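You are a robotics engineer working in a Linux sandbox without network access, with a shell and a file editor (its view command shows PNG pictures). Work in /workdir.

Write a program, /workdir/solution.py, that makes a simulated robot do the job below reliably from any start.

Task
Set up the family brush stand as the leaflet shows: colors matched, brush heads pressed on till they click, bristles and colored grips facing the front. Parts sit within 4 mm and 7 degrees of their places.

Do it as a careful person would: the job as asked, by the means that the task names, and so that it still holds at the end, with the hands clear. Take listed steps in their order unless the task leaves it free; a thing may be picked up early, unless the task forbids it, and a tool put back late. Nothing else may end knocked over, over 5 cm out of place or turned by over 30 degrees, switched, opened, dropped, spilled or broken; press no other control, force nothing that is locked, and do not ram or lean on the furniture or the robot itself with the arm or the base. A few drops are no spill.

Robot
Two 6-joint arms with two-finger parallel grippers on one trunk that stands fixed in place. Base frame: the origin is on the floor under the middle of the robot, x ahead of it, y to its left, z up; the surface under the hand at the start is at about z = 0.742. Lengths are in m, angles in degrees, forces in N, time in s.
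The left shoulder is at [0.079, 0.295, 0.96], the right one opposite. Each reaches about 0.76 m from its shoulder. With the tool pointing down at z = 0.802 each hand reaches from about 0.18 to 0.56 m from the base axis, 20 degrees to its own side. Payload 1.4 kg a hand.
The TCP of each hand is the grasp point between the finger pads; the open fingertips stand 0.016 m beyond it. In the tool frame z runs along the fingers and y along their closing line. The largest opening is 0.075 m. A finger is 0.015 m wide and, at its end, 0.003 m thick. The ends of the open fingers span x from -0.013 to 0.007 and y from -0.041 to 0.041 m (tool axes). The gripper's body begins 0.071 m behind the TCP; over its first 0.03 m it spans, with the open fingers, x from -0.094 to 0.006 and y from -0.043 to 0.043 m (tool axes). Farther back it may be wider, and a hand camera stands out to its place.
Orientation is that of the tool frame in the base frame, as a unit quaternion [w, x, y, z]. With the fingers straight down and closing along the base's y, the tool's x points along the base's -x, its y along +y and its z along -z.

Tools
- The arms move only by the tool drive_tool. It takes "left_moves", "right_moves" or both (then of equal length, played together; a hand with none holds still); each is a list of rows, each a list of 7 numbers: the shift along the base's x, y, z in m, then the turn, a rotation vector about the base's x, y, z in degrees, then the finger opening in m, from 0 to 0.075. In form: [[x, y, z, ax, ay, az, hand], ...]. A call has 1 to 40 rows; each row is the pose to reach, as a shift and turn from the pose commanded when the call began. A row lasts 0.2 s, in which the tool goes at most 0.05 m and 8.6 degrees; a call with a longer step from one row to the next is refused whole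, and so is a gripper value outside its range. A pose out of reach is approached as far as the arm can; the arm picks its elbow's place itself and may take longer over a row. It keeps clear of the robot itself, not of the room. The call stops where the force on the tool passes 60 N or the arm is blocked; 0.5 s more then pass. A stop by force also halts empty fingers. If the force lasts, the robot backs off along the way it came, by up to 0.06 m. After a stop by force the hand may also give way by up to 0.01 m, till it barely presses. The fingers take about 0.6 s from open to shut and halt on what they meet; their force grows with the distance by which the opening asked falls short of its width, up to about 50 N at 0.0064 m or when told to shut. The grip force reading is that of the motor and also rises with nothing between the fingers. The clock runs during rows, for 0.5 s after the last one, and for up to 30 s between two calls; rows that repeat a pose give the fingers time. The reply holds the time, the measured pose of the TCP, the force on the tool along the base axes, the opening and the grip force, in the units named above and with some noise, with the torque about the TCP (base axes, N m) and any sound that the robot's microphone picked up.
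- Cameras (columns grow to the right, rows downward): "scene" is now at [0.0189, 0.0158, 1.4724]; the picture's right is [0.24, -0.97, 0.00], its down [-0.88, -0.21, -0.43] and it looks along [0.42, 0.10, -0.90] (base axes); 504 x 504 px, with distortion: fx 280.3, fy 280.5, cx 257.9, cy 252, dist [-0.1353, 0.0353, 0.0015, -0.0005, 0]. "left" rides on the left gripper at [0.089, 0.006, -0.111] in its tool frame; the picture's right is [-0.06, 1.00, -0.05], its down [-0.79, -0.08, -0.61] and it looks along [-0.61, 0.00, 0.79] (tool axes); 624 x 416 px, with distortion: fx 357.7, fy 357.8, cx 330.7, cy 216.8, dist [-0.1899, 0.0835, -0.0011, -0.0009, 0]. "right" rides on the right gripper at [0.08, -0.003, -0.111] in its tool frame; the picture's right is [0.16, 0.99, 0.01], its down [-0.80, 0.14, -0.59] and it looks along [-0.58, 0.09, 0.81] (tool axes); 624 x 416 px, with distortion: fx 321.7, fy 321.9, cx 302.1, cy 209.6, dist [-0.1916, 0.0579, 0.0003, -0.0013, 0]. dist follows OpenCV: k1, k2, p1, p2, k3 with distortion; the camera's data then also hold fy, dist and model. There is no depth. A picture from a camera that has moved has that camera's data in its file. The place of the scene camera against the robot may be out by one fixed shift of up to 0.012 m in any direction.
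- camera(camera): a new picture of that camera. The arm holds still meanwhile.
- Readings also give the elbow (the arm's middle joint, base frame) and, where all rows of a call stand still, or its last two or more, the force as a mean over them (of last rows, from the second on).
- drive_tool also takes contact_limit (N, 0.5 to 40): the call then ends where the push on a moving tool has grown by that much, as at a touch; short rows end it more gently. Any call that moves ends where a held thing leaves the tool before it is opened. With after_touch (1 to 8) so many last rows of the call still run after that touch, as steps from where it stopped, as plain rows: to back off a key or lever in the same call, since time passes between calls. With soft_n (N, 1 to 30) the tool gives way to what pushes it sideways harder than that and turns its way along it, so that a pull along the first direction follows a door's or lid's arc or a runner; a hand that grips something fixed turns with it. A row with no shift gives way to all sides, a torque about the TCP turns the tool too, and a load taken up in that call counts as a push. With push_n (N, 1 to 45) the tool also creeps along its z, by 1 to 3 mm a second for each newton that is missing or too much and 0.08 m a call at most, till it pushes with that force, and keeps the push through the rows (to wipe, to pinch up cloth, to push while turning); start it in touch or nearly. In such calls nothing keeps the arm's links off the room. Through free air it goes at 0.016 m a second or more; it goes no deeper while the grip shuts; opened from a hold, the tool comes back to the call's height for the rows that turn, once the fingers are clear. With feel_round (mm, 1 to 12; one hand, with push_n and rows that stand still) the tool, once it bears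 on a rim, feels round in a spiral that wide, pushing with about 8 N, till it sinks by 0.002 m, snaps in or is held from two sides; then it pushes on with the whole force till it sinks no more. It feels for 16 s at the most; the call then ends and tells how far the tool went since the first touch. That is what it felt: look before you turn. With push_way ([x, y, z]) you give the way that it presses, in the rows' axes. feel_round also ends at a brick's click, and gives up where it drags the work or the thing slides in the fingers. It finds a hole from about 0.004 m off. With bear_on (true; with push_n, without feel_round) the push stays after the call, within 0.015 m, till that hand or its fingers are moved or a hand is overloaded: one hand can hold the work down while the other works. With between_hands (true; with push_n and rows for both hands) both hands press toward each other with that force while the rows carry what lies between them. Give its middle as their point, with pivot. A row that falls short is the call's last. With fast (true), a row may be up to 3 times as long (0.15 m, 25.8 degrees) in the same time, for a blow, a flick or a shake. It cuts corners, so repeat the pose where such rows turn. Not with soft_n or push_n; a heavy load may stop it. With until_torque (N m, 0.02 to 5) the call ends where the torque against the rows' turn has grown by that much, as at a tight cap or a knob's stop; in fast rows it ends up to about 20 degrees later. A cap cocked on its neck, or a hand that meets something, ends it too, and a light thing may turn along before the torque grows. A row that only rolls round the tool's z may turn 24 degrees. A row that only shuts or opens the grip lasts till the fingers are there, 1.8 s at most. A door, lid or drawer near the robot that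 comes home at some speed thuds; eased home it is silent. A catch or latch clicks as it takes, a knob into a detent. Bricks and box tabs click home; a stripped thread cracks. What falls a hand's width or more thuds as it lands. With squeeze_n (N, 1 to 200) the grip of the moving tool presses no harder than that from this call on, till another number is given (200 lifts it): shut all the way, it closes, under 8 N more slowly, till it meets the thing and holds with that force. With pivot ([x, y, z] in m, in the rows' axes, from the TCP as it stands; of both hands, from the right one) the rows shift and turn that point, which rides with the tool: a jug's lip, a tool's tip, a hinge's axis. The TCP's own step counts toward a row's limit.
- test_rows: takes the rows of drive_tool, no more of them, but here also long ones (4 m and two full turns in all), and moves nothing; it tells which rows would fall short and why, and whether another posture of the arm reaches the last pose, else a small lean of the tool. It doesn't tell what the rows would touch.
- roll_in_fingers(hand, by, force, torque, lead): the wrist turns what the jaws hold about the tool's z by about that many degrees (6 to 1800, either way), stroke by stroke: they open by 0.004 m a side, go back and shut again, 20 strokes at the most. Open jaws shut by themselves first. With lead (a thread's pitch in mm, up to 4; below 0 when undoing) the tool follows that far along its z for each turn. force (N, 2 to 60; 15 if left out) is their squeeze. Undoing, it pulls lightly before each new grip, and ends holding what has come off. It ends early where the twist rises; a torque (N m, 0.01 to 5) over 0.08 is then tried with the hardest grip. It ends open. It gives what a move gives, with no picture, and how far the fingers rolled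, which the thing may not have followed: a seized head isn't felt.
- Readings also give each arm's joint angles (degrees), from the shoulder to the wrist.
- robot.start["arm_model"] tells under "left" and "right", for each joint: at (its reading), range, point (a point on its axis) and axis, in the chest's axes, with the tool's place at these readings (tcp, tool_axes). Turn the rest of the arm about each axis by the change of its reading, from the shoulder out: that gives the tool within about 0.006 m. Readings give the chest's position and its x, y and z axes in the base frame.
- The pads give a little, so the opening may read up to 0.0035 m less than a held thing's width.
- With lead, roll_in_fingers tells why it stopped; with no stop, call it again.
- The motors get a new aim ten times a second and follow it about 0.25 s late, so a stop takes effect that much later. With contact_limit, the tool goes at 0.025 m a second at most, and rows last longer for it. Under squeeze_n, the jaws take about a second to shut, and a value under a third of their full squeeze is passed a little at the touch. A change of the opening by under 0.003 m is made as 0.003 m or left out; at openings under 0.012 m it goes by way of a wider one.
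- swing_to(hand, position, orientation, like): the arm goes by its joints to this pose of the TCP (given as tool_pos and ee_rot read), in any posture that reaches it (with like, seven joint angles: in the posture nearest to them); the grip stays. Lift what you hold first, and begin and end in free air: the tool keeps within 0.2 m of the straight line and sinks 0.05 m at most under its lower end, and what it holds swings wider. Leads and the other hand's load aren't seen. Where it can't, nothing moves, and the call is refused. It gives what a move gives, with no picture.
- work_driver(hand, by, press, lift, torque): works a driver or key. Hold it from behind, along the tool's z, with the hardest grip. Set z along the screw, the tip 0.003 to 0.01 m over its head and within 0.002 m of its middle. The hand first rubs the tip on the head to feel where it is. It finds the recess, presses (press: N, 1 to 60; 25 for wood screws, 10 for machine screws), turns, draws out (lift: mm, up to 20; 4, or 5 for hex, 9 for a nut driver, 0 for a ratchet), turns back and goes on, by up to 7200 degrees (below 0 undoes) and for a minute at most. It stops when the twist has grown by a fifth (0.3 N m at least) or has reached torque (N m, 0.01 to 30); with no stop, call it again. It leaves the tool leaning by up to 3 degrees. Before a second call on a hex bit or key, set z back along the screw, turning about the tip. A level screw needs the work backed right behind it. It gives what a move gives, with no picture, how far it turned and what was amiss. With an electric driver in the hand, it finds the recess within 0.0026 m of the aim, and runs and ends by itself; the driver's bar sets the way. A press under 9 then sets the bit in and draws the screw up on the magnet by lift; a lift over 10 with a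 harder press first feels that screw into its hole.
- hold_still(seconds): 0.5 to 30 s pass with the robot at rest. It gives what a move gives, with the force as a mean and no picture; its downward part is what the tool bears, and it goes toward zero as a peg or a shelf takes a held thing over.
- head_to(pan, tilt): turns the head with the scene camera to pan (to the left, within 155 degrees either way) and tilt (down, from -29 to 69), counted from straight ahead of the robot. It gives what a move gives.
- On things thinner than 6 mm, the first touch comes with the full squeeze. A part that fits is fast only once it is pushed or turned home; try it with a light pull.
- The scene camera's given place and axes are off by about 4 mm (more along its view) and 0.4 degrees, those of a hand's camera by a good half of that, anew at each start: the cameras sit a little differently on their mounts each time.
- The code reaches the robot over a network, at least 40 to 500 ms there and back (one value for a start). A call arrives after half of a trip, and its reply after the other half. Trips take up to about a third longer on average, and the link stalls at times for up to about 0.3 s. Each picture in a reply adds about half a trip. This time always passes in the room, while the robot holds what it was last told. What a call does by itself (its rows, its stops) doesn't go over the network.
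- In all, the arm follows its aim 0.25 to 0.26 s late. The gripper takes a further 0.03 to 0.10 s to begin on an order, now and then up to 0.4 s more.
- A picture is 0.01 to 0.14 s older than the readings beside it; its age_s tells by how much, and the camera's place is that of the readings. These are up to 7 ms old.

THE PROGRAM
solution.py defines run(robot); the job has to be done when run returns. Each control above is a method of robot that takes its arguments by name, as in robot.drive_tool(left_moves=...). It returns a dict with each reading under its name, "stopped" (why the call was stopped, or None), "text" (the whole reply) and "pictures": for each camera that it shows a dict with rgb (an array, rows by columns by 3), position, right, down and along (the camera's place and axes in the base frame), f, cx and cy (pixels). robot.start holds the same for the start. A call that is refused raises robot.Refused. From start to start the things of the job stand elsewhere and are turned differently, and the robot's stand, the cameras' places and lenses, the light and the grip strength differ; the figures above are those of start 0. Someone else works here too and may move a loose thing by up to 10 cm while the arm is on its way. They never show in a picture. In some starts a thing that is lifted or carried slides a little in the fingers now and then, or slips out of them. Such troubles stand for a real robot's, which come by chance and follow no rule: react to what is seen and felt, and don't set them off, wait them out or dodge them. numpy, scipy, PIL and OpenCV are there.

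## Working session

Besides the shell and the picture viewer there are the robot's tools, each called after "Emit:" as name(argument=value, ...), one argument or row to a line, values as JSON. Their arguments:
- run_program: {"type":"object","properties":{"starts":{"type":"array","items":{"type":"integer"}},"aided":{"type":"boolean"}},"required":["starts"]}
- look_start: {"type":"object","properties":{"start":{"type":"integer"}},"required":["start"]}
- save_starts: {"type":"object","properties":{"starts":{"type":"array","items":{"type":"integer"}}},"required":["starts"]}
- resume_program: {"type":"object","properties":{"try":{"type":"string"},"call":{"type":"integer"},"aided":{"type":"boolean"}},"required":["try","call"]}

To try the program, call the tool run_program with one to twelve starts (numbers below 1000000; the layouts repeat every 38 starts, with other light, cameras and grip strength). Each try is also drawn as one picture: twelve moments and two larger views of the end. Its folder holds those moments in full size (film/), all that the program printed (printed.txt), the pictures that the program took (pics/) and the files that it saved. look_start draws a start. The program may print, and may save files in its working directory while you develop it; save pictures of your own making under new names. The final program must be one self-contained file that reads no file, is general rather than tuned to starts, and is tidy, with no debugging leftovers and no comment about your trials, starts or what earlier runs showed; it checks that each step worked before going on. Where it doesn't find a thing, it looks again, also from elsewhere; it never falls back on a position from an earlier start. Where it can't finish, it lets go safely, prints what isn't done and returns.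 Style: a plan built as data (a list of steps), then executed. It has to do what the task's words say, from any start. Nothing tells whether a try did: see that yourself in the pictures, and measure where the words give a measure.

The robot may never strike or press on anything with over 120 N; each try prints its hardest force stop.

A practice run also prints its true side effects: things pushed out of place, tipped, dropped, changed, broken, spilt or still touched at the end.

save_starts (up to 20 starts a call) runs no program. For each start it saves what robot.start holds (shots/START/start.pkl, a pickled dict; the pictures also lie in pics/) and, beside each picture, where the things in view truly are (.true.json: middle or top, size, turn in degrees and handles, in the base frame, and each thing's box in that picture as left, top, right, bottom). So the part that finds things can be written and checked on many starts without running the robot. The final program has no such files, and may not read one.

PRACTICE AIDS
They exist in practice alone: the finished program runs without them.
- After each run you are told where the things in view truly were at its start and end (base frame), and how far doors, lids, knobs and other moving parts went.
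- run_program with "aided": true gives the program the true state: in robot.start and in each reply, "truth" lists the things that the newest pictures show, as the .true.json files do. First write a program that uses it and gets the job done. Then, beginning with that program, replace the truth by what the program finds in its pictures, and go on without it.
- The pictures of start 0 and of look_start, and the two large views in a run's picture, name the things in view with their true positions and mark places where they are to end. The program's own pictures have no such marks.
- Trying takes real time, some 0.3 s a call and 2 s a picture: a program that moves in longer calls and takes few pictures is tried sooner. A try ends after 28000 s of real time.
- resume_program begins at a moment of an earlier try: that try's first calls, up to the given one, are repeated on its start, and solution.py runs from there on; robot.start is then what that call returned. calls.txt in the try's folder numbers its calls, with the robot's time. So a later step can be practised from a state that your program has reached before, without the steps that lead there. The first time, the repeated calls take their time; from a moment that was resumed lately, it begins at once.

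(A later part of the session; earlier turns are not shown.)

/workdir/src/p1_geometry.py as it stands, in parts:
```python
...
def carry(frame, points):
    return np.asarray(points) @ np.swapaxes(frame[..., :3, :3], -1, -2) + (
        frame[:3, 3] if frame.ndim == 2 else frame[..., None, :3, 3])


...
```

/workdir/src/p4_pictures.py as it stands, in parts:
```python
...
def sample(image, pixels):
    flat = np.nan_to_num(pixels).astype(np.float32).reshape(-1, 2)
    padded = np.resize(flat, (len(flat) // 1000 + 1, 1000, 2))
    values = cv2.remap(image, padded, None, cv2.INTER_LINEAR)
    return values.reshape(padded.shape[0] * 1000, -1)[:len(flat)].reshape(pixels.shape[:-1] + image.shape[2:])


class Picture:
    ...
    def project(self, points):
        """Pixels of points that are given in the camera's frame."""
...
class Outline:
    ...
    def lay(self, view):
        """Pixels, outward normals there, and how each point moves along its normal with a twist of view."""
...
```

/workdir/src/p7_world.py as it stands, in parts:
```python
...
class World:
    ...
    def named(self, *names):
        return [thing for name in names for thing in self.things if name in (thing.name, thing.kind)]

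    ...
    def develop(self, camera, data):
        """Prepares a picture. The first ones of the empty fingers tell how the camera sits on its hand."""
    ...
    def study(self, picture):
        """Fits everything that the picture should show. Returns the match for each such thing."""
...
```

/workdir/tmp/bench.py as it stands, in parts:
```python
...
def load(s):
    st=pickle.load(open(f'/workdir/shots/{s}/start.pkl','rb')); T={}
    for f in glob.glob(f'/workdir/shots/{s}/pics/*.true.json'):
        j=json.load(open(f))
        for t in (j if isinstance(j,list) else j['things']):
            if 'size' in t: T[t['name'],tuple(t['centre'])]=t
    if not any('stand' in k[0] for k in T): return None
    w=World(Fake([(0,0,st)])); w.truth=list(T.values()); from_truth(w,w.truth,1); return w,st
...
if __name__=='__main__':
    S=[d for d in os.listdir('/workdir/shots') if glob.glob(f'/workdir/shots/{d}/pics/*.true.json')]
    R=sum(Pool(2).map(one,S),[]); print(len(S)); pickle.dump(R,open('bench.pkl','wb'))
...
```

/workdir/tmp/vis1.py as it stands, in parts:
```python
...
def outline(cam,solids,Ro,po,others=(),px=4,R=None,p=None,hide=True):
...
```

```bash
cd /workdir/tmp; sed -i "s#if glob.glob(f'/workdir/shots/{d}/pics/\*.true.json')\]#if glob.glob(f'/workdir/shots/{d}/pics/*.true.json') and os.path.exists(f'/workdir/shots/{d}/start.pkl')]#" bench.py; time OMP_NUM_THREADS=1 python3 bench.py
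```

```text
98
stand 35 need 1.45 pct [2.02 2.29] 258ls:1.81/0.70 5rs:1.97/0.71 253ls:2.00/0.69 25ls:2.01/0.79 201ls:2.03/0.71 258rs:2.04/0.71 24ls:2.07/0.80
tray 17 need 1.15 pct [2.06 2.39] 217rt:1.99/0.70 5rt:2.03/0.87 242rt:2.07/0.88 3rt:2.15/0.82 10rt:2.16/0.85 252rt:2.21/0.87 201rt:2.30/0.72
cup 45 need 1.7 pct [2.01 2.29] 229lc:1.88/0.84 33lc:1.94/0.89 245lc:1.96/0.96 243lc:1.97/0.87 70lc:2.00/0.91 254lc:2.01/0.85 19lc:2.03/0.97
handle 84 need 1.5 pct [1.89 2.17] 210lb:1.29/0.81 248lb:1.53/0.77 242lb:1.63/0.75 27lb:1.71/0.82 233lb:1.76/0.65 203lb:1.81/0.88 246lb:1.81/0.80
floss 47 need 1.75 pct [2.1  2.42] 12lf:1.98/0.65 240lf:1.98/0.56 19lf:2.02/0.83 36lf:2.05/0.76 202lf:2.09/0.62 2lf:2.11/0.81 0lf:2.17/0.87
ring 81 need 1.95 pct [2.14 2.39] 244rp:1.82/0.88 251rp:1.91/0.78 19lg:1.92/0.74 254rg:2.01/0.74 26rg:2.05/0.79 5rp:2.07/0.72 207rp:2.10/1.00
head 140 need 1.65 pct [1.8  2.12] 228rh:1.32/0.70 10rh:1.59/0.74 228rh:1.62/0.81 244rh:1.66/0.90 205rh:1.67/0.86 205rh:1.70/0.86 204rh:1.70/0.75
saucer 42 need 1.45 pct [1.31 1.78] 24rs:0.96/0.47 10rs:1.20/0.50 224rs:1.26/0.48 17rs:1.27/0.59 8rs:1.31/0.56 209rs:1.31/0.62 33ls:1.33/0.57
real	1m9.590s
user	2m7.575s
sys	0m2.947s
```

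```bash
cd /workdir/tmp; cat > t.py <<'E'
from bench import *
R=pickle.load(open('bench.pkl','rb'))
def ch(v): v=np.log(v+2); return np.array([v[0]-v[1],v[2]-v[1]])
def f(x):
    w,st=load(x[1]); side={'l':'left','r':'right'}[x[2]]; p=w.develop(w.arms[side].camera,st['pictures'][side]); w.study(p); ms=w.study(p); t=w.named('saucer')[0]; m=ms[t]
    u,n,_=m.outline.lay(m.view); k=m.outline.colours=='grey'; i,o=sample(p.smooth,u[k]-2*n[k]),sample(p.smooth,u[k]+3*n[k])
    fg=np.median(p.smooth[cv2.erode(p.blocked,np.ones((15,15)))>0],0); c=p.project(carry(m.view,[0,0,7.]))
    return x[1]+x[2],x[3],fg,np.median(i,0),np.median(o,0),cv2.resize(cv2.getRectSubPix(p.rgb[...,::-1].copy(),(100,100),tuple(map(float,c))),(110,110))[::-1,::-1]
X=Pool(2).map(f,sorted([x for x in R if x[0]=='saucer'],key=lambda x:x[3]))
for n,m,fg,i,o,_ in X[:14]+X[-3:]: print(n,f'{m:.2f}',fg.round(),ch(fg),'in',i.round(),ch(i),'out',o.round(),ch(o))
A=np.array([[*ch(x[2]),*ch(x[3]),*ch(x[4])] for x in X]); print(A.mean(0),A.std(0),(A[:,2:4]-A[:,:2]).std(0),np.median(A[:,4:]-A[:,2:4],0))
I=[x[5] for x in X[:30]]; cv2.imwrite('a.png',np.vstack([np.hstack(I[k:k+10]) for k in (0,10,20)]).astype(np.uint8))
E
OMP_NUM_THREADS=1 python3 t.py
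```

```text
24r 0.96 [83. 61. 49.] [ 0.29 -0.21] in [118. 100.  86.] [ 0.17 -0.15] out [134. 127. 116.] [ 0.05 -0.09]
10r 1.20 [42. 37. 37.] [ 0.12 -0.01] in [ 89.  94. 106.] [-0.06  0.11] out [ 98. 123. 143.] [-0.22  0.15]
224r 1.26 [54. 52. 43.] [ 0.04 -0.18] in [78. 88. 83.] [-0.12 -0.06] out [69. 95. 97.] [-0.31  0.02]
17r 1.27 [65. 65. 62.] [-0.01 -0.04] in [ 92. 107. 111.] [-0.15  0.03] out [ 97. 124. 135.] [-0.24  0.08]
8r 1.31 [71. 68. 70.] [0.05 0.03] in [ 89.  93. 101.] [-0.05  0.08] out [103. 123. 139.] [-0.17  0.12]
209r 1.31 [47. 47. 39.] [ 0.01 -0.16] in [74. 86. 80.] [-0.14 -0.07] out [111. 150. 150.] [-0.29 -0.  ]
33l 1.33 [47. 45. 39.] [ 0.04 -0.14] in [74. 81. 80.] [-0.09 -0.02] out [ 89. 112. 114.] [-0.23  0.02]
207r 1.34 [49. 51. 45.] [-0.05 -0.12] in [70. 89. 92.] [-0.24  0.03] out [ 91. 129. 138.] [-0.34  0.07]
33r 1.58 [45. 40. 37.] [ 0.11 -0.07] in [87. 85. 87.] [0.02 0.02] out [ 93. 108. 113.] [-0.14  0.05]
244r 1.59 [47. 49. 39.] [-0.03 -0.21] in [130. 150. 140.] [-0.14 -0.07] out [103. 138. 138.] [-0.29  0.  ]
240r 1.61 [55. 51. 45.] [ 0.08 -0.12] in [92. 97. 94.] [-0.05 -0.03] out [105. 131. 135.] [-0.22  0.03]
5r 1.64 [52. 43. 37.] [ 0.18 -0.14] in [130. 128. 125.] [ 0.01 -0.03] out [74. 88. 89.] [-0.17  0.01]
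26r 1.66 [54. 50. 44.] [ 0.08 -0.11] in [112. 118. 116.] [-0.06 -0.02] out [ 81. 106. 109.] [-0.26  0.03]
235r 1.67 [69. 59. 50.] [ 0.15 -0.16] in [113. 110. 105.] [ 0.03 -0.05] out [137. 141. 136.] [-0.02 -0.03]
254r 2.21 [48. 43. 36.] [ 0.09 -0.17] in [105. 106. 102.] [-0.   -0.04] out [68. 85. 85.] [-0.21  0.  ]
27r 2.22 [57. 53. 46.] [ 0.06 -0.15] in [110. 111. 103.] [-0.01 -0.08] out [79. 98. 94.] [-0.21 -0.04]
216r 2.24 [52. 45. 41.] [ 0.12 -0.1 ] in [119. 119. 120.] [0.01 0.01] out [66. 78. 85.] [-0.16  0.08]
[ 0.12 -0.12 -0.01 -0.02 -0.15  0.01] [0.07 0.06 0.08 0.06 0.1  0.07] [0.03 0.03] [-0.15  0.04]
```

```bash
cd /workdir; ls; wc -l src/*; du -sh runs; df -h . | tail -1; cat src/p4_pictures.py
```

```text
__pycache__
mk.sh
mkx.sh
pics
runs
shots
solution.py
src
src_v1
src_v2
src_v3
src_v4
src_v5
src_v6
src_v7
start0
tmp
   206 src/p1_geometry.py
   126 src/p2_shapes.py
    84 src/p3_parts.py
   194 src/p4_pictures.py
   241 src/p5_filter.py
   212 src/p6_arm.py
   369 src/p7_world.py
   352 src/p8_planning.py
   563 src/p9_skills.py
    31 src/pa_plan.py
  2378 total
4.8G	runs
/dev/vda        252G  6.6G   75G   9% /

# ---------------------------------------------------------------- pictures

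# Hue, its leeway and the least saturation of each colour.
HUES = {'pink': (334, 31, 0.17), 'blue': (222, 22, 0.26), 'green': (110, 36, 0.3), 'yellow': (46, 14, 0.5),
        'orange': (27, 14, 0.55), 'teal': (170, 65, 0.05)}
# Weights for the logarithms of red, green and blue, and the least sum that tells a grip from white in any light.
GRIP_TESTS = {'pink': ((0.67, -1, 0.33), 0.23), 'blue': ((-1, 0, 1), 0.13), 'green': ((-0.67, 1, -0.33), 0.2)}


def ramp(value, edge, width):
    return np.clip((value - edge) / width + 0.5, 0, 1)


def sample(image, pixels):
    flat = np.nan_to_num(pixels).astype(np.float32).reshape(-1, 2)
    padded = np.resize(flat, (len(flat) // 1000 + 1, 1000, 2))
    values = cv2.remap(image, padded, None, cv2.INTER_LINEAR)
    return values.reshape(padded.shape[0] * 1000, -1)[:len(flat)].reshape(pixels.shape[:-1] + image.shape[2:])


class Picture:
    """One picture, with its lens and the maps that the outlines are matched against."""

    def __init__(self, data, camera):
        self.camera, self.rgb = camera, np.asarray(data['rgb'], np.float32)
        self.focal, self.centre = np.array([data['f'], data['fy']]), np.array([data['cx'], data['cy']])
        self.distortion = np.array(data['dist'], float)
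        self.size = np.array(self.rgb.shape[1::-1])
        u, _, v = np.linalg.svd(np.array([data['right'], data['down'], data['along']]).T)
        self.given = pose(np.array(data['position']) * 1000, u @ v)
        self.smooth = cv2.GaussianBlur(self.rgb, (0, 0), 0.6)
        self.linear = cv2.GaussianBlur((self.rgb / 255) ** 2.2, (0, 0), 0.6)
        self.blocked = np.zeros(self.rgb.shape[:2], np.float32)
        self.hsv = hue, saturation, value = np.moveaxis(cv2.cvtColor(self.smooth / 255, cv2.COLOR_RGB2HSV), 2, 0)
        wooden = (hue > 10) & (hue < 68) & (value > 0.5) & (saturation > 0.22) & (saturation < 0.62)
        self.wood = np.percentile(np.append(saturation[wooden], 0.4), 65)
        self.cast = np.percentile(np.append(saturation[(hue > 190) & (hue < 240) & (saturation < 0.42)], [0] * 9000), 75)
        self.maps = {}

    def project(self, points):
        """Pixels of points that are given in the camera's frame."""
        depth = np.maximum(points[..., 2], 1)
        x, y = np.clip(points[..., 0] / depth, -1.6, 1.6), np.clip(points[..., 1] / depth, -1.6, 1.6)
        k1, k2, p1, p2, k3 = self.distortion
        r = x * x + y * y
        gain = np.maximum(1 + r * (k1 + r * (k2 + r * k3)), 0.7)
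        return np.stack([x * gain + 2 * p1 * x * y + p2 * (r + 2 * x * x),
                         y * gain + 2 * p2 * x * y + p1 * (r + 2 * y * y)], -1) * self.focal + self.centre

    def shows(self, pixels):
        return ((pixels > 4) & (pixels < self.size - 5)).all(-1) & (sample(self.blocked, pixels) < 0.5)

    def paint(self, colour, blur=0):
        """How much each pixel looks like the colour, from 0 to 1."""
        if (colour, blur) not in self.maps:
            self.maps[colour, blur] = cv2.GaussianBlur(self.paint(colour), (0, 0), blur) if blur else (
                self.classify(colour) * (1 - self.blocked)).astype(np.float32)
        return self.maps[colour, blur]

    def classify(self, colour):
        if '+' in colour:
            return np.maximum(*map(self.paint, colour.split('+')))
        hue, saturation, value = self.hsv
        if colour == 'dark':
            return ramp(-value, -0.45, 0.2)
        if colour == 'white':
            return ramp(-saturation, 0.08 - self.wood, 0.12) * ramp(value, 0.5, 0.2) * (1 - self.paint('teal'))
        if colour == 'grey':
            return ramp(-saturation, -0.22, 0.1) * ramp(-value, -0.75, 0.2) * (1 - self.paint('teal'))
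        rival = {'yellow': self.wood, 'orange': self.wood, 'blue': max(self.cast, 0.25)}.get(colour, -1)
        return self.tinted(colour, rival + 0.08) * (ramp(-value, -0.75, 0.1) if colour == 'teal' else 1)

    def tinted(self, colour, least=0.0):
        """Where the picture has the colour's hue, with at least that saturation."""
        (hue, saturation, value), (middle, leeway, usual) = self.hsv, HUES[colour]
        if colour == 'pink':    # warm light makes it both deeper and redder
            middle += 45 * (np.minimum(saturation, 0.6) - 0.38)
        if colour == 'orange':  # it looks yellower and paler where it is overexposed
            glare = ramp(value, 0.88, 0.1)
            middle, leeway, usual = middle + 9 * glare, leeway + 6 * glare, usual - 0.15 * glare
        return (ramp(-np.abs(wrap(hue - middle)), -leeway, leeway / 2) * ramp(value, 0.12, 0.08)
                * ramp(saturation, np.maximum(least, usual), 0.1)).astype(np.float32)

    def grip_like(self, colour):
        """Where the picture is nearer to that colour than to white."""
        weights, least = GRIP_TESTS[colour]
        return ramp(np.log(self.smooth + 6) @ weights, least, 0.12).astype(np.float32)

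    def grain(self, blur):
        """Direction and clearness of the edges, as cosine and sine of twice their angle."""
        if ('grain', blur) not in self.maps:
            if blur:
                result = cv2.GaussianBlur(self.grain(0), (0, 0), blur) * (1 + blur / 3)
            else:
                gx, gy = (cv2.Sobel(self.smooth, -1, *order) / 8 for order in ((1, 0), (0, 1)))
                xx, xy, yy = (gx * gx).sum(2), (gx * gy).sum(2), (gy * gy).sum(2)
                result = np.dstack([xx - yy, 2 * xy]) * ((1 - self.blocked) / (xx + yy + 120))[..., None]
            self.maps['grain', blur] = result
        return self.maps['grain', blur]

    def across(self, image, pixels, normals, offsets):
        """Contrast along short lines that cross an outline."""
        lines = pixels[:, None] + offsets[:, None] * normals[:, None]
        sideways = normals[:, None, ::-1] * [1, -1]
        values = sum(sample(image, lines + k * sideways) for k in (-1, 0, 1)) / 3
        return norm(values[:, 3:] - values[:, :-3]) / 1.5

    def edges(self, pixels, normals, reach):
        """How far along its normal the nearest clear edge lies from each pixel, and whether there is one."""
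        rows, offsets = np.arange(len(pixels)), np.arange(-reach - 1.25, reach + 1.26, 0.5)
        contrast, middles = self.across(self.smooth, pixels, normals, offsets), offsets[1:-4] + 0.75
        inner = contrast[:, 1:-1]
        peaks = (inner >= contrast[:, :-2]) & (inner > contrast[:, 2:]) & (inner > 3.5)
        best = (peaks * np.sqrt(inner) * np.exp(-0.8 * (middles / reach) ** 2)).argmax(1)
        found = middles[best]
        fine = self.across(self.linear, pixels + found[:, None] * normals, normals, np.arange(-2.25, 2.3, 0.5))
        k = fine[:, 1:-1].argmax(1) + 1
        a, b, c = fine[rows, k - 1], fine[rows, k], fine[rows, k + 1]
        found = found + (k - 3) * 0.5 + np.clip(0.25 * (a - c) / np.minimum(a - 2 * b + c, -1e-9), -0.4, 0.4)
        return found, peaks[rows, best] & self.shows(pixels + found[:, None] * normals)


class Outline:
    """The points of a thing's outline that a picture should show."""

    def __init__(self, picture, solids, view, screens=(), spacing=3.0, cropped=True):
        """view is the thing's pose in the camera's frame; screens are (solid, pose in that frame)."""
        self.picture, eye = picture, inverse(view)[:3, 3]
        step = max(spacing * norm(eye) / picture.focal[0], 0.6)
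        parts = [solid.contour(eye, step) for solid in solids]
        rows = np.vstack(parts)
        colours = np.concatenate([[solid.colour or ''] * len(part) for solid, part in zip(solids, parts)])
        lifted = rows[:, :3] + 0.5 * rows[:, 6:9] + unit(eye - rows[:, :3])
        lifted[:, 2] = np.maximum(lifted[:, 2], np.minimum(rows[:, 2], 30) + 0.5 * (rows[:, 8] < -0.1))
        keep = np.ones(len(rows), bool)
        for solid in solids:
            if isinstance(solid, Solid):
                keep[keep] = ~solid.hides(lifted[keep], eye)
        self.whole = max(keep.sum(), 1)
        if cropped:
            keep &= picture.shows(picture.project(carry(view, rows[:, :3])))
        for solid, frame in screens:
            back = inverse(frame)
            keep[keep] = ~solid.hides(carry(back @ view, lifted[keep]), back[:3, 3])
        self.rows, self.colours = rows[keep], np.where(rows[:, 9] > 0, colours, '')[keep]

    def __len__(self):
        return len(self.rows)

    def lay(self, view):
        """Pixels, outward normals there, and how each point moves along its normal with a twist of view."""
        points, project = carry(view, self.rows[:, :3]), self.picture.project
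        pixels = project(points)
        slopes = np.stack([project(points + 0.01 * axis) - pixels for axis in np.eye(3)], -1) / 0.01
        along, outward = (np.einsum('nij,nj->ni', slopes, self.rows[:, k:k + 3] @ view[:3, :3].T) for k in (3, 6))
        normals = unit(along[:, ::-1] * [1, -1])
        normals *= np.where((normals * outward).sum(1) < 0, -1, 1)[:, None]
        pulls = np.einsum('ni,nij->nj', normals, slopes)
        return pixels, normals, np.c_[pulls, np.cross(points - view[:3, 3], pulls) * RAD]

    def scores(self, view, twists, blur, most=110):
        """How well edges and colours agree with the outline after each of the twists of view."""
        picture, few = self.picture, slice(None, None, len(self) // most + 1)
        normals, colours = self.lay(view)[1][few], self.colours[few]
        arms = self.rows[few, :3] @ view[:3, :3].T
        turned = np.cross(twists[:, None, 3:] * RAD, arms)
        pixels = picture.project(view[:3, 3] + twists[:, None, :3] + arms + turned
                                 + np.cross(twists[:, None, 3:] * RAD, turned) / 2)
        doubled = np.c_[normals[:, 0] ** 2 - normals[:, 1] ** 2, 2 * normals[:, 0] * normals[:, 1]]
        total = (sample(picture.grain(blur), pixels) * doubled).sum((1, 2)) / len(arms)
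        tints = set(colours) - {''}
        for colour in tints:
            chosen, paint = colours == colour, picture.paint(colour, blur)
            inward = normals[chosen] * (1.2 + 0.8 * blur)
            inside, outside = sample(paint, pixels[:, chosen] - inward), sample(paint, pixels[:, chosen] + inward)
            total += (inside - 0.7 * outside).sum(1) / max(chosen.sum(), 8) / len(tints)
        return total

    def search(self, view, covariance):
        """The twist of view that matches best among those that the covariance makes likely."""
        values, vectors = np.linalg.eigh(covariance)
        root = vectors * np.sqrt(np.maximum(values, 0))
        self.spread = spread = np.sqrt(((self.lay(view)[2] @ root) ** 2).sum(1).mean())
        parents, width = np.zeros((1, 6)), 1.3
        while spread * width > 0.9:
            count = int(np.clip(250 * spread * width, 300, 2500))
            tries = parents[RANDOM.integers(len(parents), size=count)] + width * RANDOM.normal(size=(count, 6))
            tries = np.vstack([parents, tries])
            blur = max(k for k in (0, 1, 2, 4) if k <= spread * width / 4)
            merit = self.scores(view, tries @ root.T, blur) - 0.004 * (tries ** 2).sum(1)
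            parents, width = tries[np.argsort(-merit)[:8]], width * 0.5
        return root @ parents[0]
```

```bash
cd /workdir; cat src/p7_world.py
```

```text
# ---------------------------------------------------------------- the world

RANKS = ('stand', 'tray', 'leaflet', 'cup', 'handle', 'floss', 'ring', 'head', 'saucer')
SCENERY = ('tray', 'leaflet')
DRIFT = [0.04, 0.04, 0, 0, 0, 0.02]
CREEP = [0.06, 0.06, 0.06, 0.08, 0.08, 0.08]
STIRRED = np.array([3, 3, 0.1, 0.1, 0.1, 4])
SLID = np.array([3, 0.15, 3, 0.3, 4, 0.3])
SLIPS = [(8, 0.2, 0), (0, 0.7, 0), (2, 0.7, 11), (2, 0.7, -11), (8, 2, 0)]
ROCKED = np.array([0.5, 0.5, 0.1, 0.3, 0.3, 4])
MOVED_BY = 130
# How well a thing has to match to count as found, and to be followed from picture to picture.
FIND_MERIT = dict(zip(RANKS, (1.45, 1.15, 1.6, 1.7, 1.5, 1.75, 1.95, 1.65, 1.45)))
FOLLOW_MERIT, FAINT_MERIT, HELD_MERIT = 1.15, 0.95, 0.85
# A held thing looks alike in all pictures, so the errors in its distance do not average out.
HELD_VAGUENESS = np.array([1, 1, 8, 1, 1, 1])


class World:
    """The robot and what it knows of the things on the table."""

    def __init__(self, robot):
        self.robot, self.state = robot, Filter()
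        self.arms = {side: Arm(robot, self.state, side) for side in SIDES}
        self.arms['left'].other, self.arms['right'].other = self.arms['right'], self.arms['left']
        self.overview = Camera(self.state, 'scene', robot.start['pictures']['scene'])
        self.table_slot = self.state.add([8], 742)
        self.things, self.fingers = [], Thing(self.state, 'fingers')
        self.fingers.put(np.eye(4), np.zeros(6))

    def add(self, kind, colour=None):
        self.things.append(Thing(self.state, kind, colour))
        return self.things[-1]

    def named(self, *names):
        return [thing for name in names for thing in self.things if name in (thing.name, thing.kind)]

    def located(self):
        return sorted((t for t in self.things if t.located()), key=lambda t: (t.in_hand(), RANKS.index(t.kind)))

    def table(self):
        return self.state.x[self.table_slot[0]]

    def unknown_height(self, points):
        """How high the things whose places are not known may stand at these points."""
        heights = 0
        for thing in self.things:
            if not thing.located() and thing.kind not in SCENERY:
                near = thing.base is None or norm(points[..., :2] - thing.place()[:2]) < thing.radius + MOVED_BY
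                foot = thing.place()[2] - self.table() if thing.seated() else TRAY_FLOOR
                heights = np.maximum(heights, near * (foot + thing.height))
        return heights

    def furnish(self, tray, kind):
        """Gives a tray its collars or pegs, on the side where the things of that kind stand."""
        if np.median([carry(inverse(tray.pose()), thing.place())[1] for thing in self.named(kind)]) < 0:
            tray.base = tray.base @ turn(2, 180)
        tray.set_shape(fittings(kind) + shape('tray', None))

    def rest(self, thing):
        """Tells the filter that the thing stands square on what is under it, if it seems to.

        A head may stand a little higher, on the foot of a peg.
        """
        frame, spread = thing.pose(), 2 if thing.kind == 'head' else 0
        height = self.table() + spread + (self.support(frame[:3, 3]) if thing.radius < 50 else 0)
        errors = difference(shift(*frame[:2, 3], height) @ turn(2, yaw(frame)), frame)[2:5]
        if thing.radius > 50 or abs(errors[0]) < 2.5 + spread and tilt(frame) < 3:
            rows = thing.rows()[2:5] - self.state.pick(self.table_slot, np.eye(3)[:, :1])
            self.state.tell(rows, errors, [0.1 + spread, 0.1, 0.1] if thing.radius < 50 else [0.05, 0.02, 0.02])

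    def shoot(self, camera):
        return self.develop(camera, self.robot.camera(camera=camera.name)['pictures'][camera.name])

    def develop(self, camera, data):
        """Prepares a picture. The first ones of the empty fingers tell how the camera sits on its hand."""
        picture, arm = camera.receive(data), camera.arm
        if arm and not arm.held and arm.gap > 18 and camera.finger_views < 4:
            fingers = self.fingers
            fingers.solids, fingers.holder = finger_edges(arm.gap), arm
            view, rows = camera.view(fingers)
            match = Match(picture, fingers.solids, view, self.state.covariance(rows), [], 1.6)
            if match.good:
                self.absorb(picture, fingers, match)
                camera.finger_views += 1
        if arm:
            camera.block_fingers(picture)
        return picture

    def screens(self, camera, thing, frame):
        """The solids that may hide the thing from the camera if it is at frame."""
        back, result = inverse(camera.pose()), []
        sight = carry(back @ frame, [0, 0, thing.height / 2])
        for other in self.located():
            view = back @ other.pose()
            middle = carry(view, [0, 0, other.height / 2])
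            aside = norm(middle - sight * np.clip(middle @ sight / (sight @ sight), 0, 1))
            if other is not thing and other.kind != 'leaflet' and aside < sum(
                    np.hypot(t.radius, t.height / 2) for t in (thing, other)):
                result += [(solid, view) for solid in other.bodies]
        if thing.kind == 'handle' and not thing.holder and upright(frame):
            result.append((HOLDER, back @ frame))
        return result

    def match(self, picture, thing):
        view, rows = picture.camera.view(thing)
        solids = thing.solids if thing.doubt() < 12 else thing.bodies
        screens = self.screens(picture.camera, thing, thing.pose())
        least = HELD_MERIT if thing.in_hand() else FIND_MERIT[thing.kind] - 0.3
        follow = min(least, FAINT_MERIT if thing.kind == 'saucer' else FOLLOW_MERIT)
        return Match(picture, solids, view, self.state.covariance(rows), screens, (follow, least),
                     HELD_VAGUENESS if thing.in_hand() else 1)

    def match_widely(self, picture, thing, match, anchored):
        """Tries whether the thing, or the hand with the camera, has moved more than expected."""
        state, arm, before = self.state, picture.camera.arm, self.state.P.copy()
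        scale = [1, 1, 0, 0, 0, 0.3] if thing.radius > 50 else [1, 1, 1, 1, 1, 4 if thing.kind == 'head' else 1]
        thing.loosen(ROCKED if thing.seated() else STIRRED * scale)
        if arm and not anchored:
            state.loosen(arm.slack, 3 * SLACK)
        return self.rematch(picture, thing, match, 0.25, before)

    def match_slid(self, picture, thing, match):
        """Tries whether the thing has slid or swung in the fingers."""
        size = np.clip(thing.height / 60, 0.2, 1)
        for drop, scale, swing in SLIPS[:1 if match.quality > 0.85 else None]:
            before, base, plain = self.state.P.copy(), thing.base, match
            thing.let_slide(scale * SLID * [size, 1, size, 1, 1, 1], size * drop, swing)
            match = self.rematch(picture, thing, match, 0.33 if scale > 0.2 else 0.22, before)
            if match is plain:
                thing.base = base
        return match

    def rematch(self, picture, thing, match, gain, before):
        """Keeps the loosened filter only if it gives a match that is better by gain."""
        wider = self.match(picture, thing)
        needed = max(match.merit + (gain if match.surprise < 30 else -0.05), FOLLOW_MERIT)
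        needed += wider.surprise * (1 - wider.quality) / 50
        if wider.good and wider.count > max(0.5 * match.count, 25) and wider.merit > needed:
            return wider
        self.state.P = before
        return match

    def absorb(self, picture, thing, match):
        """Tells the filter of a match. A tray's outline is vague, and a head's says little about its turn."""
        state, start = self.state, match.start
        trust = np.eye(6) * (0.15 if thing.kind == 'tray' and picture.camera.arm else 1)
        if thing.kind == 'head':
            axis = np.r_[0, 0, 0, 12 * start[:3, 2]]
            trust = np.linalg.inv(np.eye(6) + match.information @ np.outer(axis, axis))
        x, P = state.x.copy(), state.P
        for _ in range(2):
            view, rows = picture.camera.view(thing)
            curved = difference(view, start) - rows @ (state.x - x)
            state.x, state.P = x, P
            state.update(rows, trust @ match.information, trust @ (match.pull - match.information @ curved))

    def take_in(self, picture, thing, match):
        """Absorbs a match and reads the marks that tell which way the thing faces.

        A held thing keeps its frame, because the hand's way has been planned for that frame.
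        """
        self.absorb(picture, thing, match)
        reader = {'handle': self.read_grip, 'head': self.read_tufts, 'floss': self.read_label}.get(thing.kind)
        if reader and not thing.in_hand():
            reader(picture, thing, match)

    def study(self, picture):
        """Fits everything that the picture should show. Returns the match for each such thing."""
        matches, anchored = {}, False
        for thing in self.located():
            middle = carry(inverse(picture.camera.pose()), thing.middle())
            if thing.kind == 'leaflet' or middle[2] < 0.3 * norm(middle) or picture.camera.arm and norm(middle) > 520:
                continue
            thing.loosen(CREEP if thing.in_hand() else DRIFT)
            match = self.match(picture, thing)
            if match.count < 14:
                continue
            if thing.in_hand():
                match = self.match_slid(picture, thing, match)
            elif (match.quality < 0.7 or not match.good) and match.share > 0.3:
                match = self.match_widely(picture, thing, match, anchored)
            if match.good:
                self.take_in(picture, thing, match)
                anchored |= thing.kind != 'tray' and match.count > 100
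            clear = match.good or match.quality < 0.5 or not thing.seated()
            shown = match.share > 0.5 and match.count > 30 or match.quality < 0.33 and match.count > 120
            if clear and shown and picture.camera.arm:
                thing.seen, thing.missed = thing.seen + match.good, 0 if match.good else thing.missed + 1
            matches[thing] = match
        return matches

    def coat(self, picture, handle, view, paint, heights):
        """How much of the paint the handle shows at each angle, and how much of the handle is in sight there."""
        points = on_round(ROUND[:, None], 14.1, np.array(heights))
        eye = inverse(view)[:3, 3]
        pixels = picture.project(carry(view, points))
        shown = picture.shows(pixels) & ((unit((eye - points)[..., :2]) * unit(points[..., :2])).sum(-1) > 0.35)
        for solid, frame in self.screens(picture.camera, handle, picture.camera.pose() @ view):
            back = inverse(frame)
            shown[shown] = ~solid.hides(carry(back @ view, points[shown]), back[:3, 3])
        return (sample(paint, pixels) * shown).mean(1), shown.mean(1)

    def colour_of(self, picture, thing, view):
        """The colour of the ring or handle that is seen there, if it is clear."""
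        if thing.kind == 'ring':
            pixels = picture.project(carry(view, on_round(ROUND[::8], 7.3, thing.height)))
            amounts = [sample(picture.paint(colour), pixels).sum() for colour in COLOURS]
        else:
            amounts = [max(self.coat(picture, thing, view, paint, heights)[0].sum()
                           for heights in ([BAND - 2], [BAND], [BAND + 2], GRIP_HEIGHTS))
                       for paint in map(picture.tinted, COLOURS)]
        first, second = np.sort(amounts)[:0:-1]
        return COLOURS[np.argmax(amounts)] if first > 3 + 2 * second else None

    def read_grip(self, picture, handle, match):
        """Turns the handle's frame to where its coloured grip is, or must be since it is nowhere else."""
        paint, shown = self.coat(picture, handle, match.view, picture.grip_like(handle.colour), GRIP_HEIGHTS)
        handle.votes += paint - 0.4 * shown - 0.3 * shown * handle.votes
        fits = (np.abs(wrap(ROUND[:, None] - ROUND)) < GRIP_ANGLE) @ handle.votes
        likely = ROUND[fits > fits.max() - 0.6]
        if handle.doubt() > 7 or fits[np.abs(wrap(ROUND)) < 10].max() < fits.max() - 3:
            likely = wrap(likely - ROUND[fits.argmax()])
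            steps = fits.argmax() + round(likely.mean() / ROUND[1])
            handle.votes = np.roll(handle.votes, -steps)
            handle.face(steps * ROUND[1], 5 + likely.std())
        elif paint.sum() > 8 and norm(match.view[:3, 3]) < 330:
            handle.readings += 1

    def read_bristles(self, picture, head):
        """Tries all the ways that a head may face, and keeps the one that fits best."""
        view, rows = picture.camera.view(head)
        covariance = self.state.covariance(rows) + both(view) @ np.diag(np.square([1, 1, 1, 0, 0, 15])) @ both(view).T
        screens = self.screens(picture.camera, head, head.pose())
        match = max((Match(picture, head.solids, view @ turn(2, angle), covariance, screens, FOLLOW_MERIT)
                     for angle in range(0, 360, 30)), key=lambda match: (match.good, match.merit))
        if match.good:
            head.face(yaw(inverse(view) @ match.view), 6)
            head.loosen([0.5, 0.5, 0.5, 0, 0, 0])
            head.readings, match = 0, self.match(picture, head)
        if match.good:
            self.take_in(picture, head, match)

    def read_tufts(self, picture, head, match):
        """Measures a head's turn by the stripes that its tufts make when they are seen from above."""
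        view, angle = picture.camera.view(head)[0], 0
        eye = inverse(view)[:3, 3] - BRUSH[:3, 3]
        if norm(eye) > 230 or eye[2] < 0.55 * norm(eye) or match.share < 0.6:
            return
        slopes = [cv2.Scharr(picture.smooth, -1, *order) for order in ((1, 0), (0, 1))]
        side = on_round(*grid(ROUND, [5.6], np.linspace(4.6, 8.6, 9)))
        for _ in range(2):
            frame = view @ turn(2, angle) @ BRUSH
            points = carry(frame, side[(unit(inverse(frame)[:3, 3] - side) * unit(side * [1, 1, 0])).sum(1) > 0.45])
            pixels, angles = picture.project(points), angle + np.arange(-25, 25, 0.25)
            gradients = np.stack([sample(slope, pixels) for slope in slopes], -1)
            ways = unit(picture.project(points + (view @ turn(2, angles))[:, None, :3, 1]) - pixels)
            misfits = (np.einsum('anj,ncj->anc', ways, gradients) ** 2).sum((1, 2))
            angle = angles[misfits.argmin()]
        if picture.shows(pixels).all() and misfits.min() < 0.045 * (gradients ** 2).sum() and abs(angle) < 25:
            if (head.readings or head.seated()) and abs(angle) < 5:
                self.state.tell(head.turn_row(), [angle], [1.2])
                head.readings += 1
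            else:
                head.face(angle, 1.5)
                head.readings = 1

    def read_label(self, picture, floss, match):
        """Turns the frame of a floss box that may have tumbled, so that the lettering is at its top."""
        facing = unit(inverse(match.view)[:3, 3])[0]
        if not floss.holder and abs(facing) > 0.4 and match.share > 0.95:
            word = np.c_[(*grid([9 * np.sign(facing)], np.arange(-14, 15), np.arange(30, 36)),)]
            turns = shift(z=floss.height / 2) @ turn(0, [0, 90, 180, 270]) @ shift(z=-floss.height / 2)
            paleness = -sample(picture.hsv[1].copy(), picture.project(carry(match.view @ turns, word))).mean(1)
            if paleness.max() > paleness[0] + 0.03:
                floss.base = floss.base @ turns[paleness.argmax()]
                floss.loosen([2, 2, 2, 1, 1, 1])

    def support(self, places):
        """How high over the table the surface is at a place, or at each of many."""
        heights = np.zeros(np.shape(places)[:-1])
        for thing in self.located():
            if thing.kind in ('stand', 'tray'):
                over = thing.bodies[-1].distance(carry(inverse(thing.pose()), places) * [1, 1, 0] + 3 * UP) < 0
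                heights = np.maximum(heights, over * (DECK if thing.kind == 'stand' else TRAY_FLOOR))
        return heights

    def guesses(self, picture, thing, centre, radius, fallen):
        """The poses of the upright or fallen thing near centre that fit the picture best, and how coarse they are."""
        eye, centre = picture.camera.pose(), np.r_[centre[:2], self.table()]
        pixel, size = norm(centre - eye[:3, 3]) / picture.focal[0], thing.radius + fallen * thing.height / 12
        blur = 1 if size < 6 * pixel else 2 if size < 20 * pixel else 4
        step, tile = 1.3 * blur * pixel, 0.2 * pixel * picture.focal[0]
        if fallen:
            posture, size, period = lying(thing), max(thing.radius, thing.height / 2), 360
        else:
            posture, period = np.eye(4), 0 if thing.kind in ('handle', 'head') else SYMMETRY.get(thing.kind, 0)
        angles = np.linspace(-90, period - 90, int(period * RAD * size / step / 1.5) + 1, endpoint=False)
        if thing.kind == 'leaflet':
            angles = np.arange(-130, -49, 5)
        cells = np.arange(-tile / 2, tile / 2, step)
        moves = np.c_[(*grid(cells, cells, [0]),)]
        tiles, found = np.arange(-(radius // tile) - 1, radius // tile + 2) * tile, []
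        for place in centre + np.c_[(*grid(tiles, tiles, [0]),)]:
            spot = carry(inverse(eye) @ pose(place) @ posture, thing.height / 2 * UP)
            if (norm(place - centre) > radius + tile / 2 or spot[2] < 60 or picture.camera.arm and norm(spot) > 500
                    or (np.abs(picture.project(spot) - picture.size / 2) > picture.size / 2 + 20).any()):
                continue
            levels = self.support(place + moves) * (thing.radius < 50)
            for angle in angles:
                frame = pose(place) @ turn(2, angle) @ posture
                view, shifts = inverse(eye) @ frame, moves + np.outer(levels, UP)
                outline = Outline(picture, thing.bodies, view, cropped=False)
                scores = outline.scores(view, np.c_[shifts @ eye[:3, :3], 0 * shifts], blur, 60)
                for _ in range(2):
                    best = shifts[scores.argmax()]
                    found.append((scores.max(), pose(best) @ frame))
                    scores[norm(shifts - best) < 15] = -1
        found = [frame for _, frame in sorted(found, key=lambda item: -item[0])[:150] if self.has_room(thing, frame)]
        rise, lean = (10, 7) if fallen else (0.5, 0.2) if thing.base is None or thing.radius > 50 else (2, 3)
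        return found[:6], [step, step, rise, lean, lean, 0.5 * period / len(angles)]

    def has_room(self, thing, frame):
        for other in self.located():
            spot = carry(inverse(other.pose()), frame[:3, 3])
            if other.kind == 'leaflet' and spot[1] > 0 and abs(spot[0]) < 330:
                return False
            alike = other.kind == thing.kind or not {thing.kind, other.kind} & {'stand', *SCENERY}
            if other is not thing and alike and abs(spot[2]) < 20 and norm(spot) < 8 + 0.55 * (thing.radius + other.radius):
                return False
        return True

    def belongs_to_stand(self, eye, thing, match):
        """Whether the match is in line with one of the stand's sockets, which resemble some of the parts."""
        beyond = carry(eye, 3 * carry(match.view, match.outline.rows[:, :3]))
        for stand in self.located():
            if stand.kind == 'stand' and thing.kind not in SCENERY:
                back = inverse(stand.pose())
                hidden = [solid.hides(carry(back, beyond), carry(back, eye[:3, 3])) for solid in stand.bodies]
                return np.any(hidden, 0).mean() > 0.5 and match.quality < 0.8
        return False

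    def candidates(self, picture, thing, centre, radius, fallen):
        """Matches the thing at each of the best guesses."""
        frames, sigmas = self.guesses(picture, thing, centre, radius, fallen)
        eye = picture.camera.pose()
        for frame in frames:
            screens, view = self.screens(picture.camera, thing, frame), inverse(eye) @ frame
            axis = np.r_[0, 0, 0, view[:3, 2]] * (30 if thing.kind == 'head' else 0)
            covariance = both(eye).T @ np.diag(np.square(sigmas)) @ both(eye) + np.outer(axis, axis)
            for angle in range(0, 360, 90 if thing.kind == 'head' else 360):
                yield Match(picture, thing.bodies, view @ turn(2, angle), covariance, screens, FIND_MERIT[thing.kind])

    def find(self, picture, thing, centre, radius):
        """Looks for a thing whose place is not known. A part that has got lost may also have fallen over."""
        eye, matches = picture.camera.pose(), list(self.candidates(picture, thing, centre, radius, False))
        if thing.base is not None and thing.height > 0.6 * thing.radius and thing.kind not in SCENERY:
            matches += self.candidates(picture, thing, centre, radius, True)
        for match in sorted(matches, key=lambda match: -match.merit - 0.15 * upright(eye @ match.view)):
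            if (match.good and match.share > 0.55 and self.has_room(thing, eye @ match.view)
                    and not self.belongs_to_stand(eye, thing, match)
                    and (not thing.colour or self.colour_of(picture, thing, match.view) == thing.colour)):
                thing.put(eye @ match.view, [25, 25, 12, 10, 10, 10])
                thing.seen = int(bool(picture.camera.arm))
                self.rest(thing)
                self.take_in(picture, thing, match)
                return match
        return None
```

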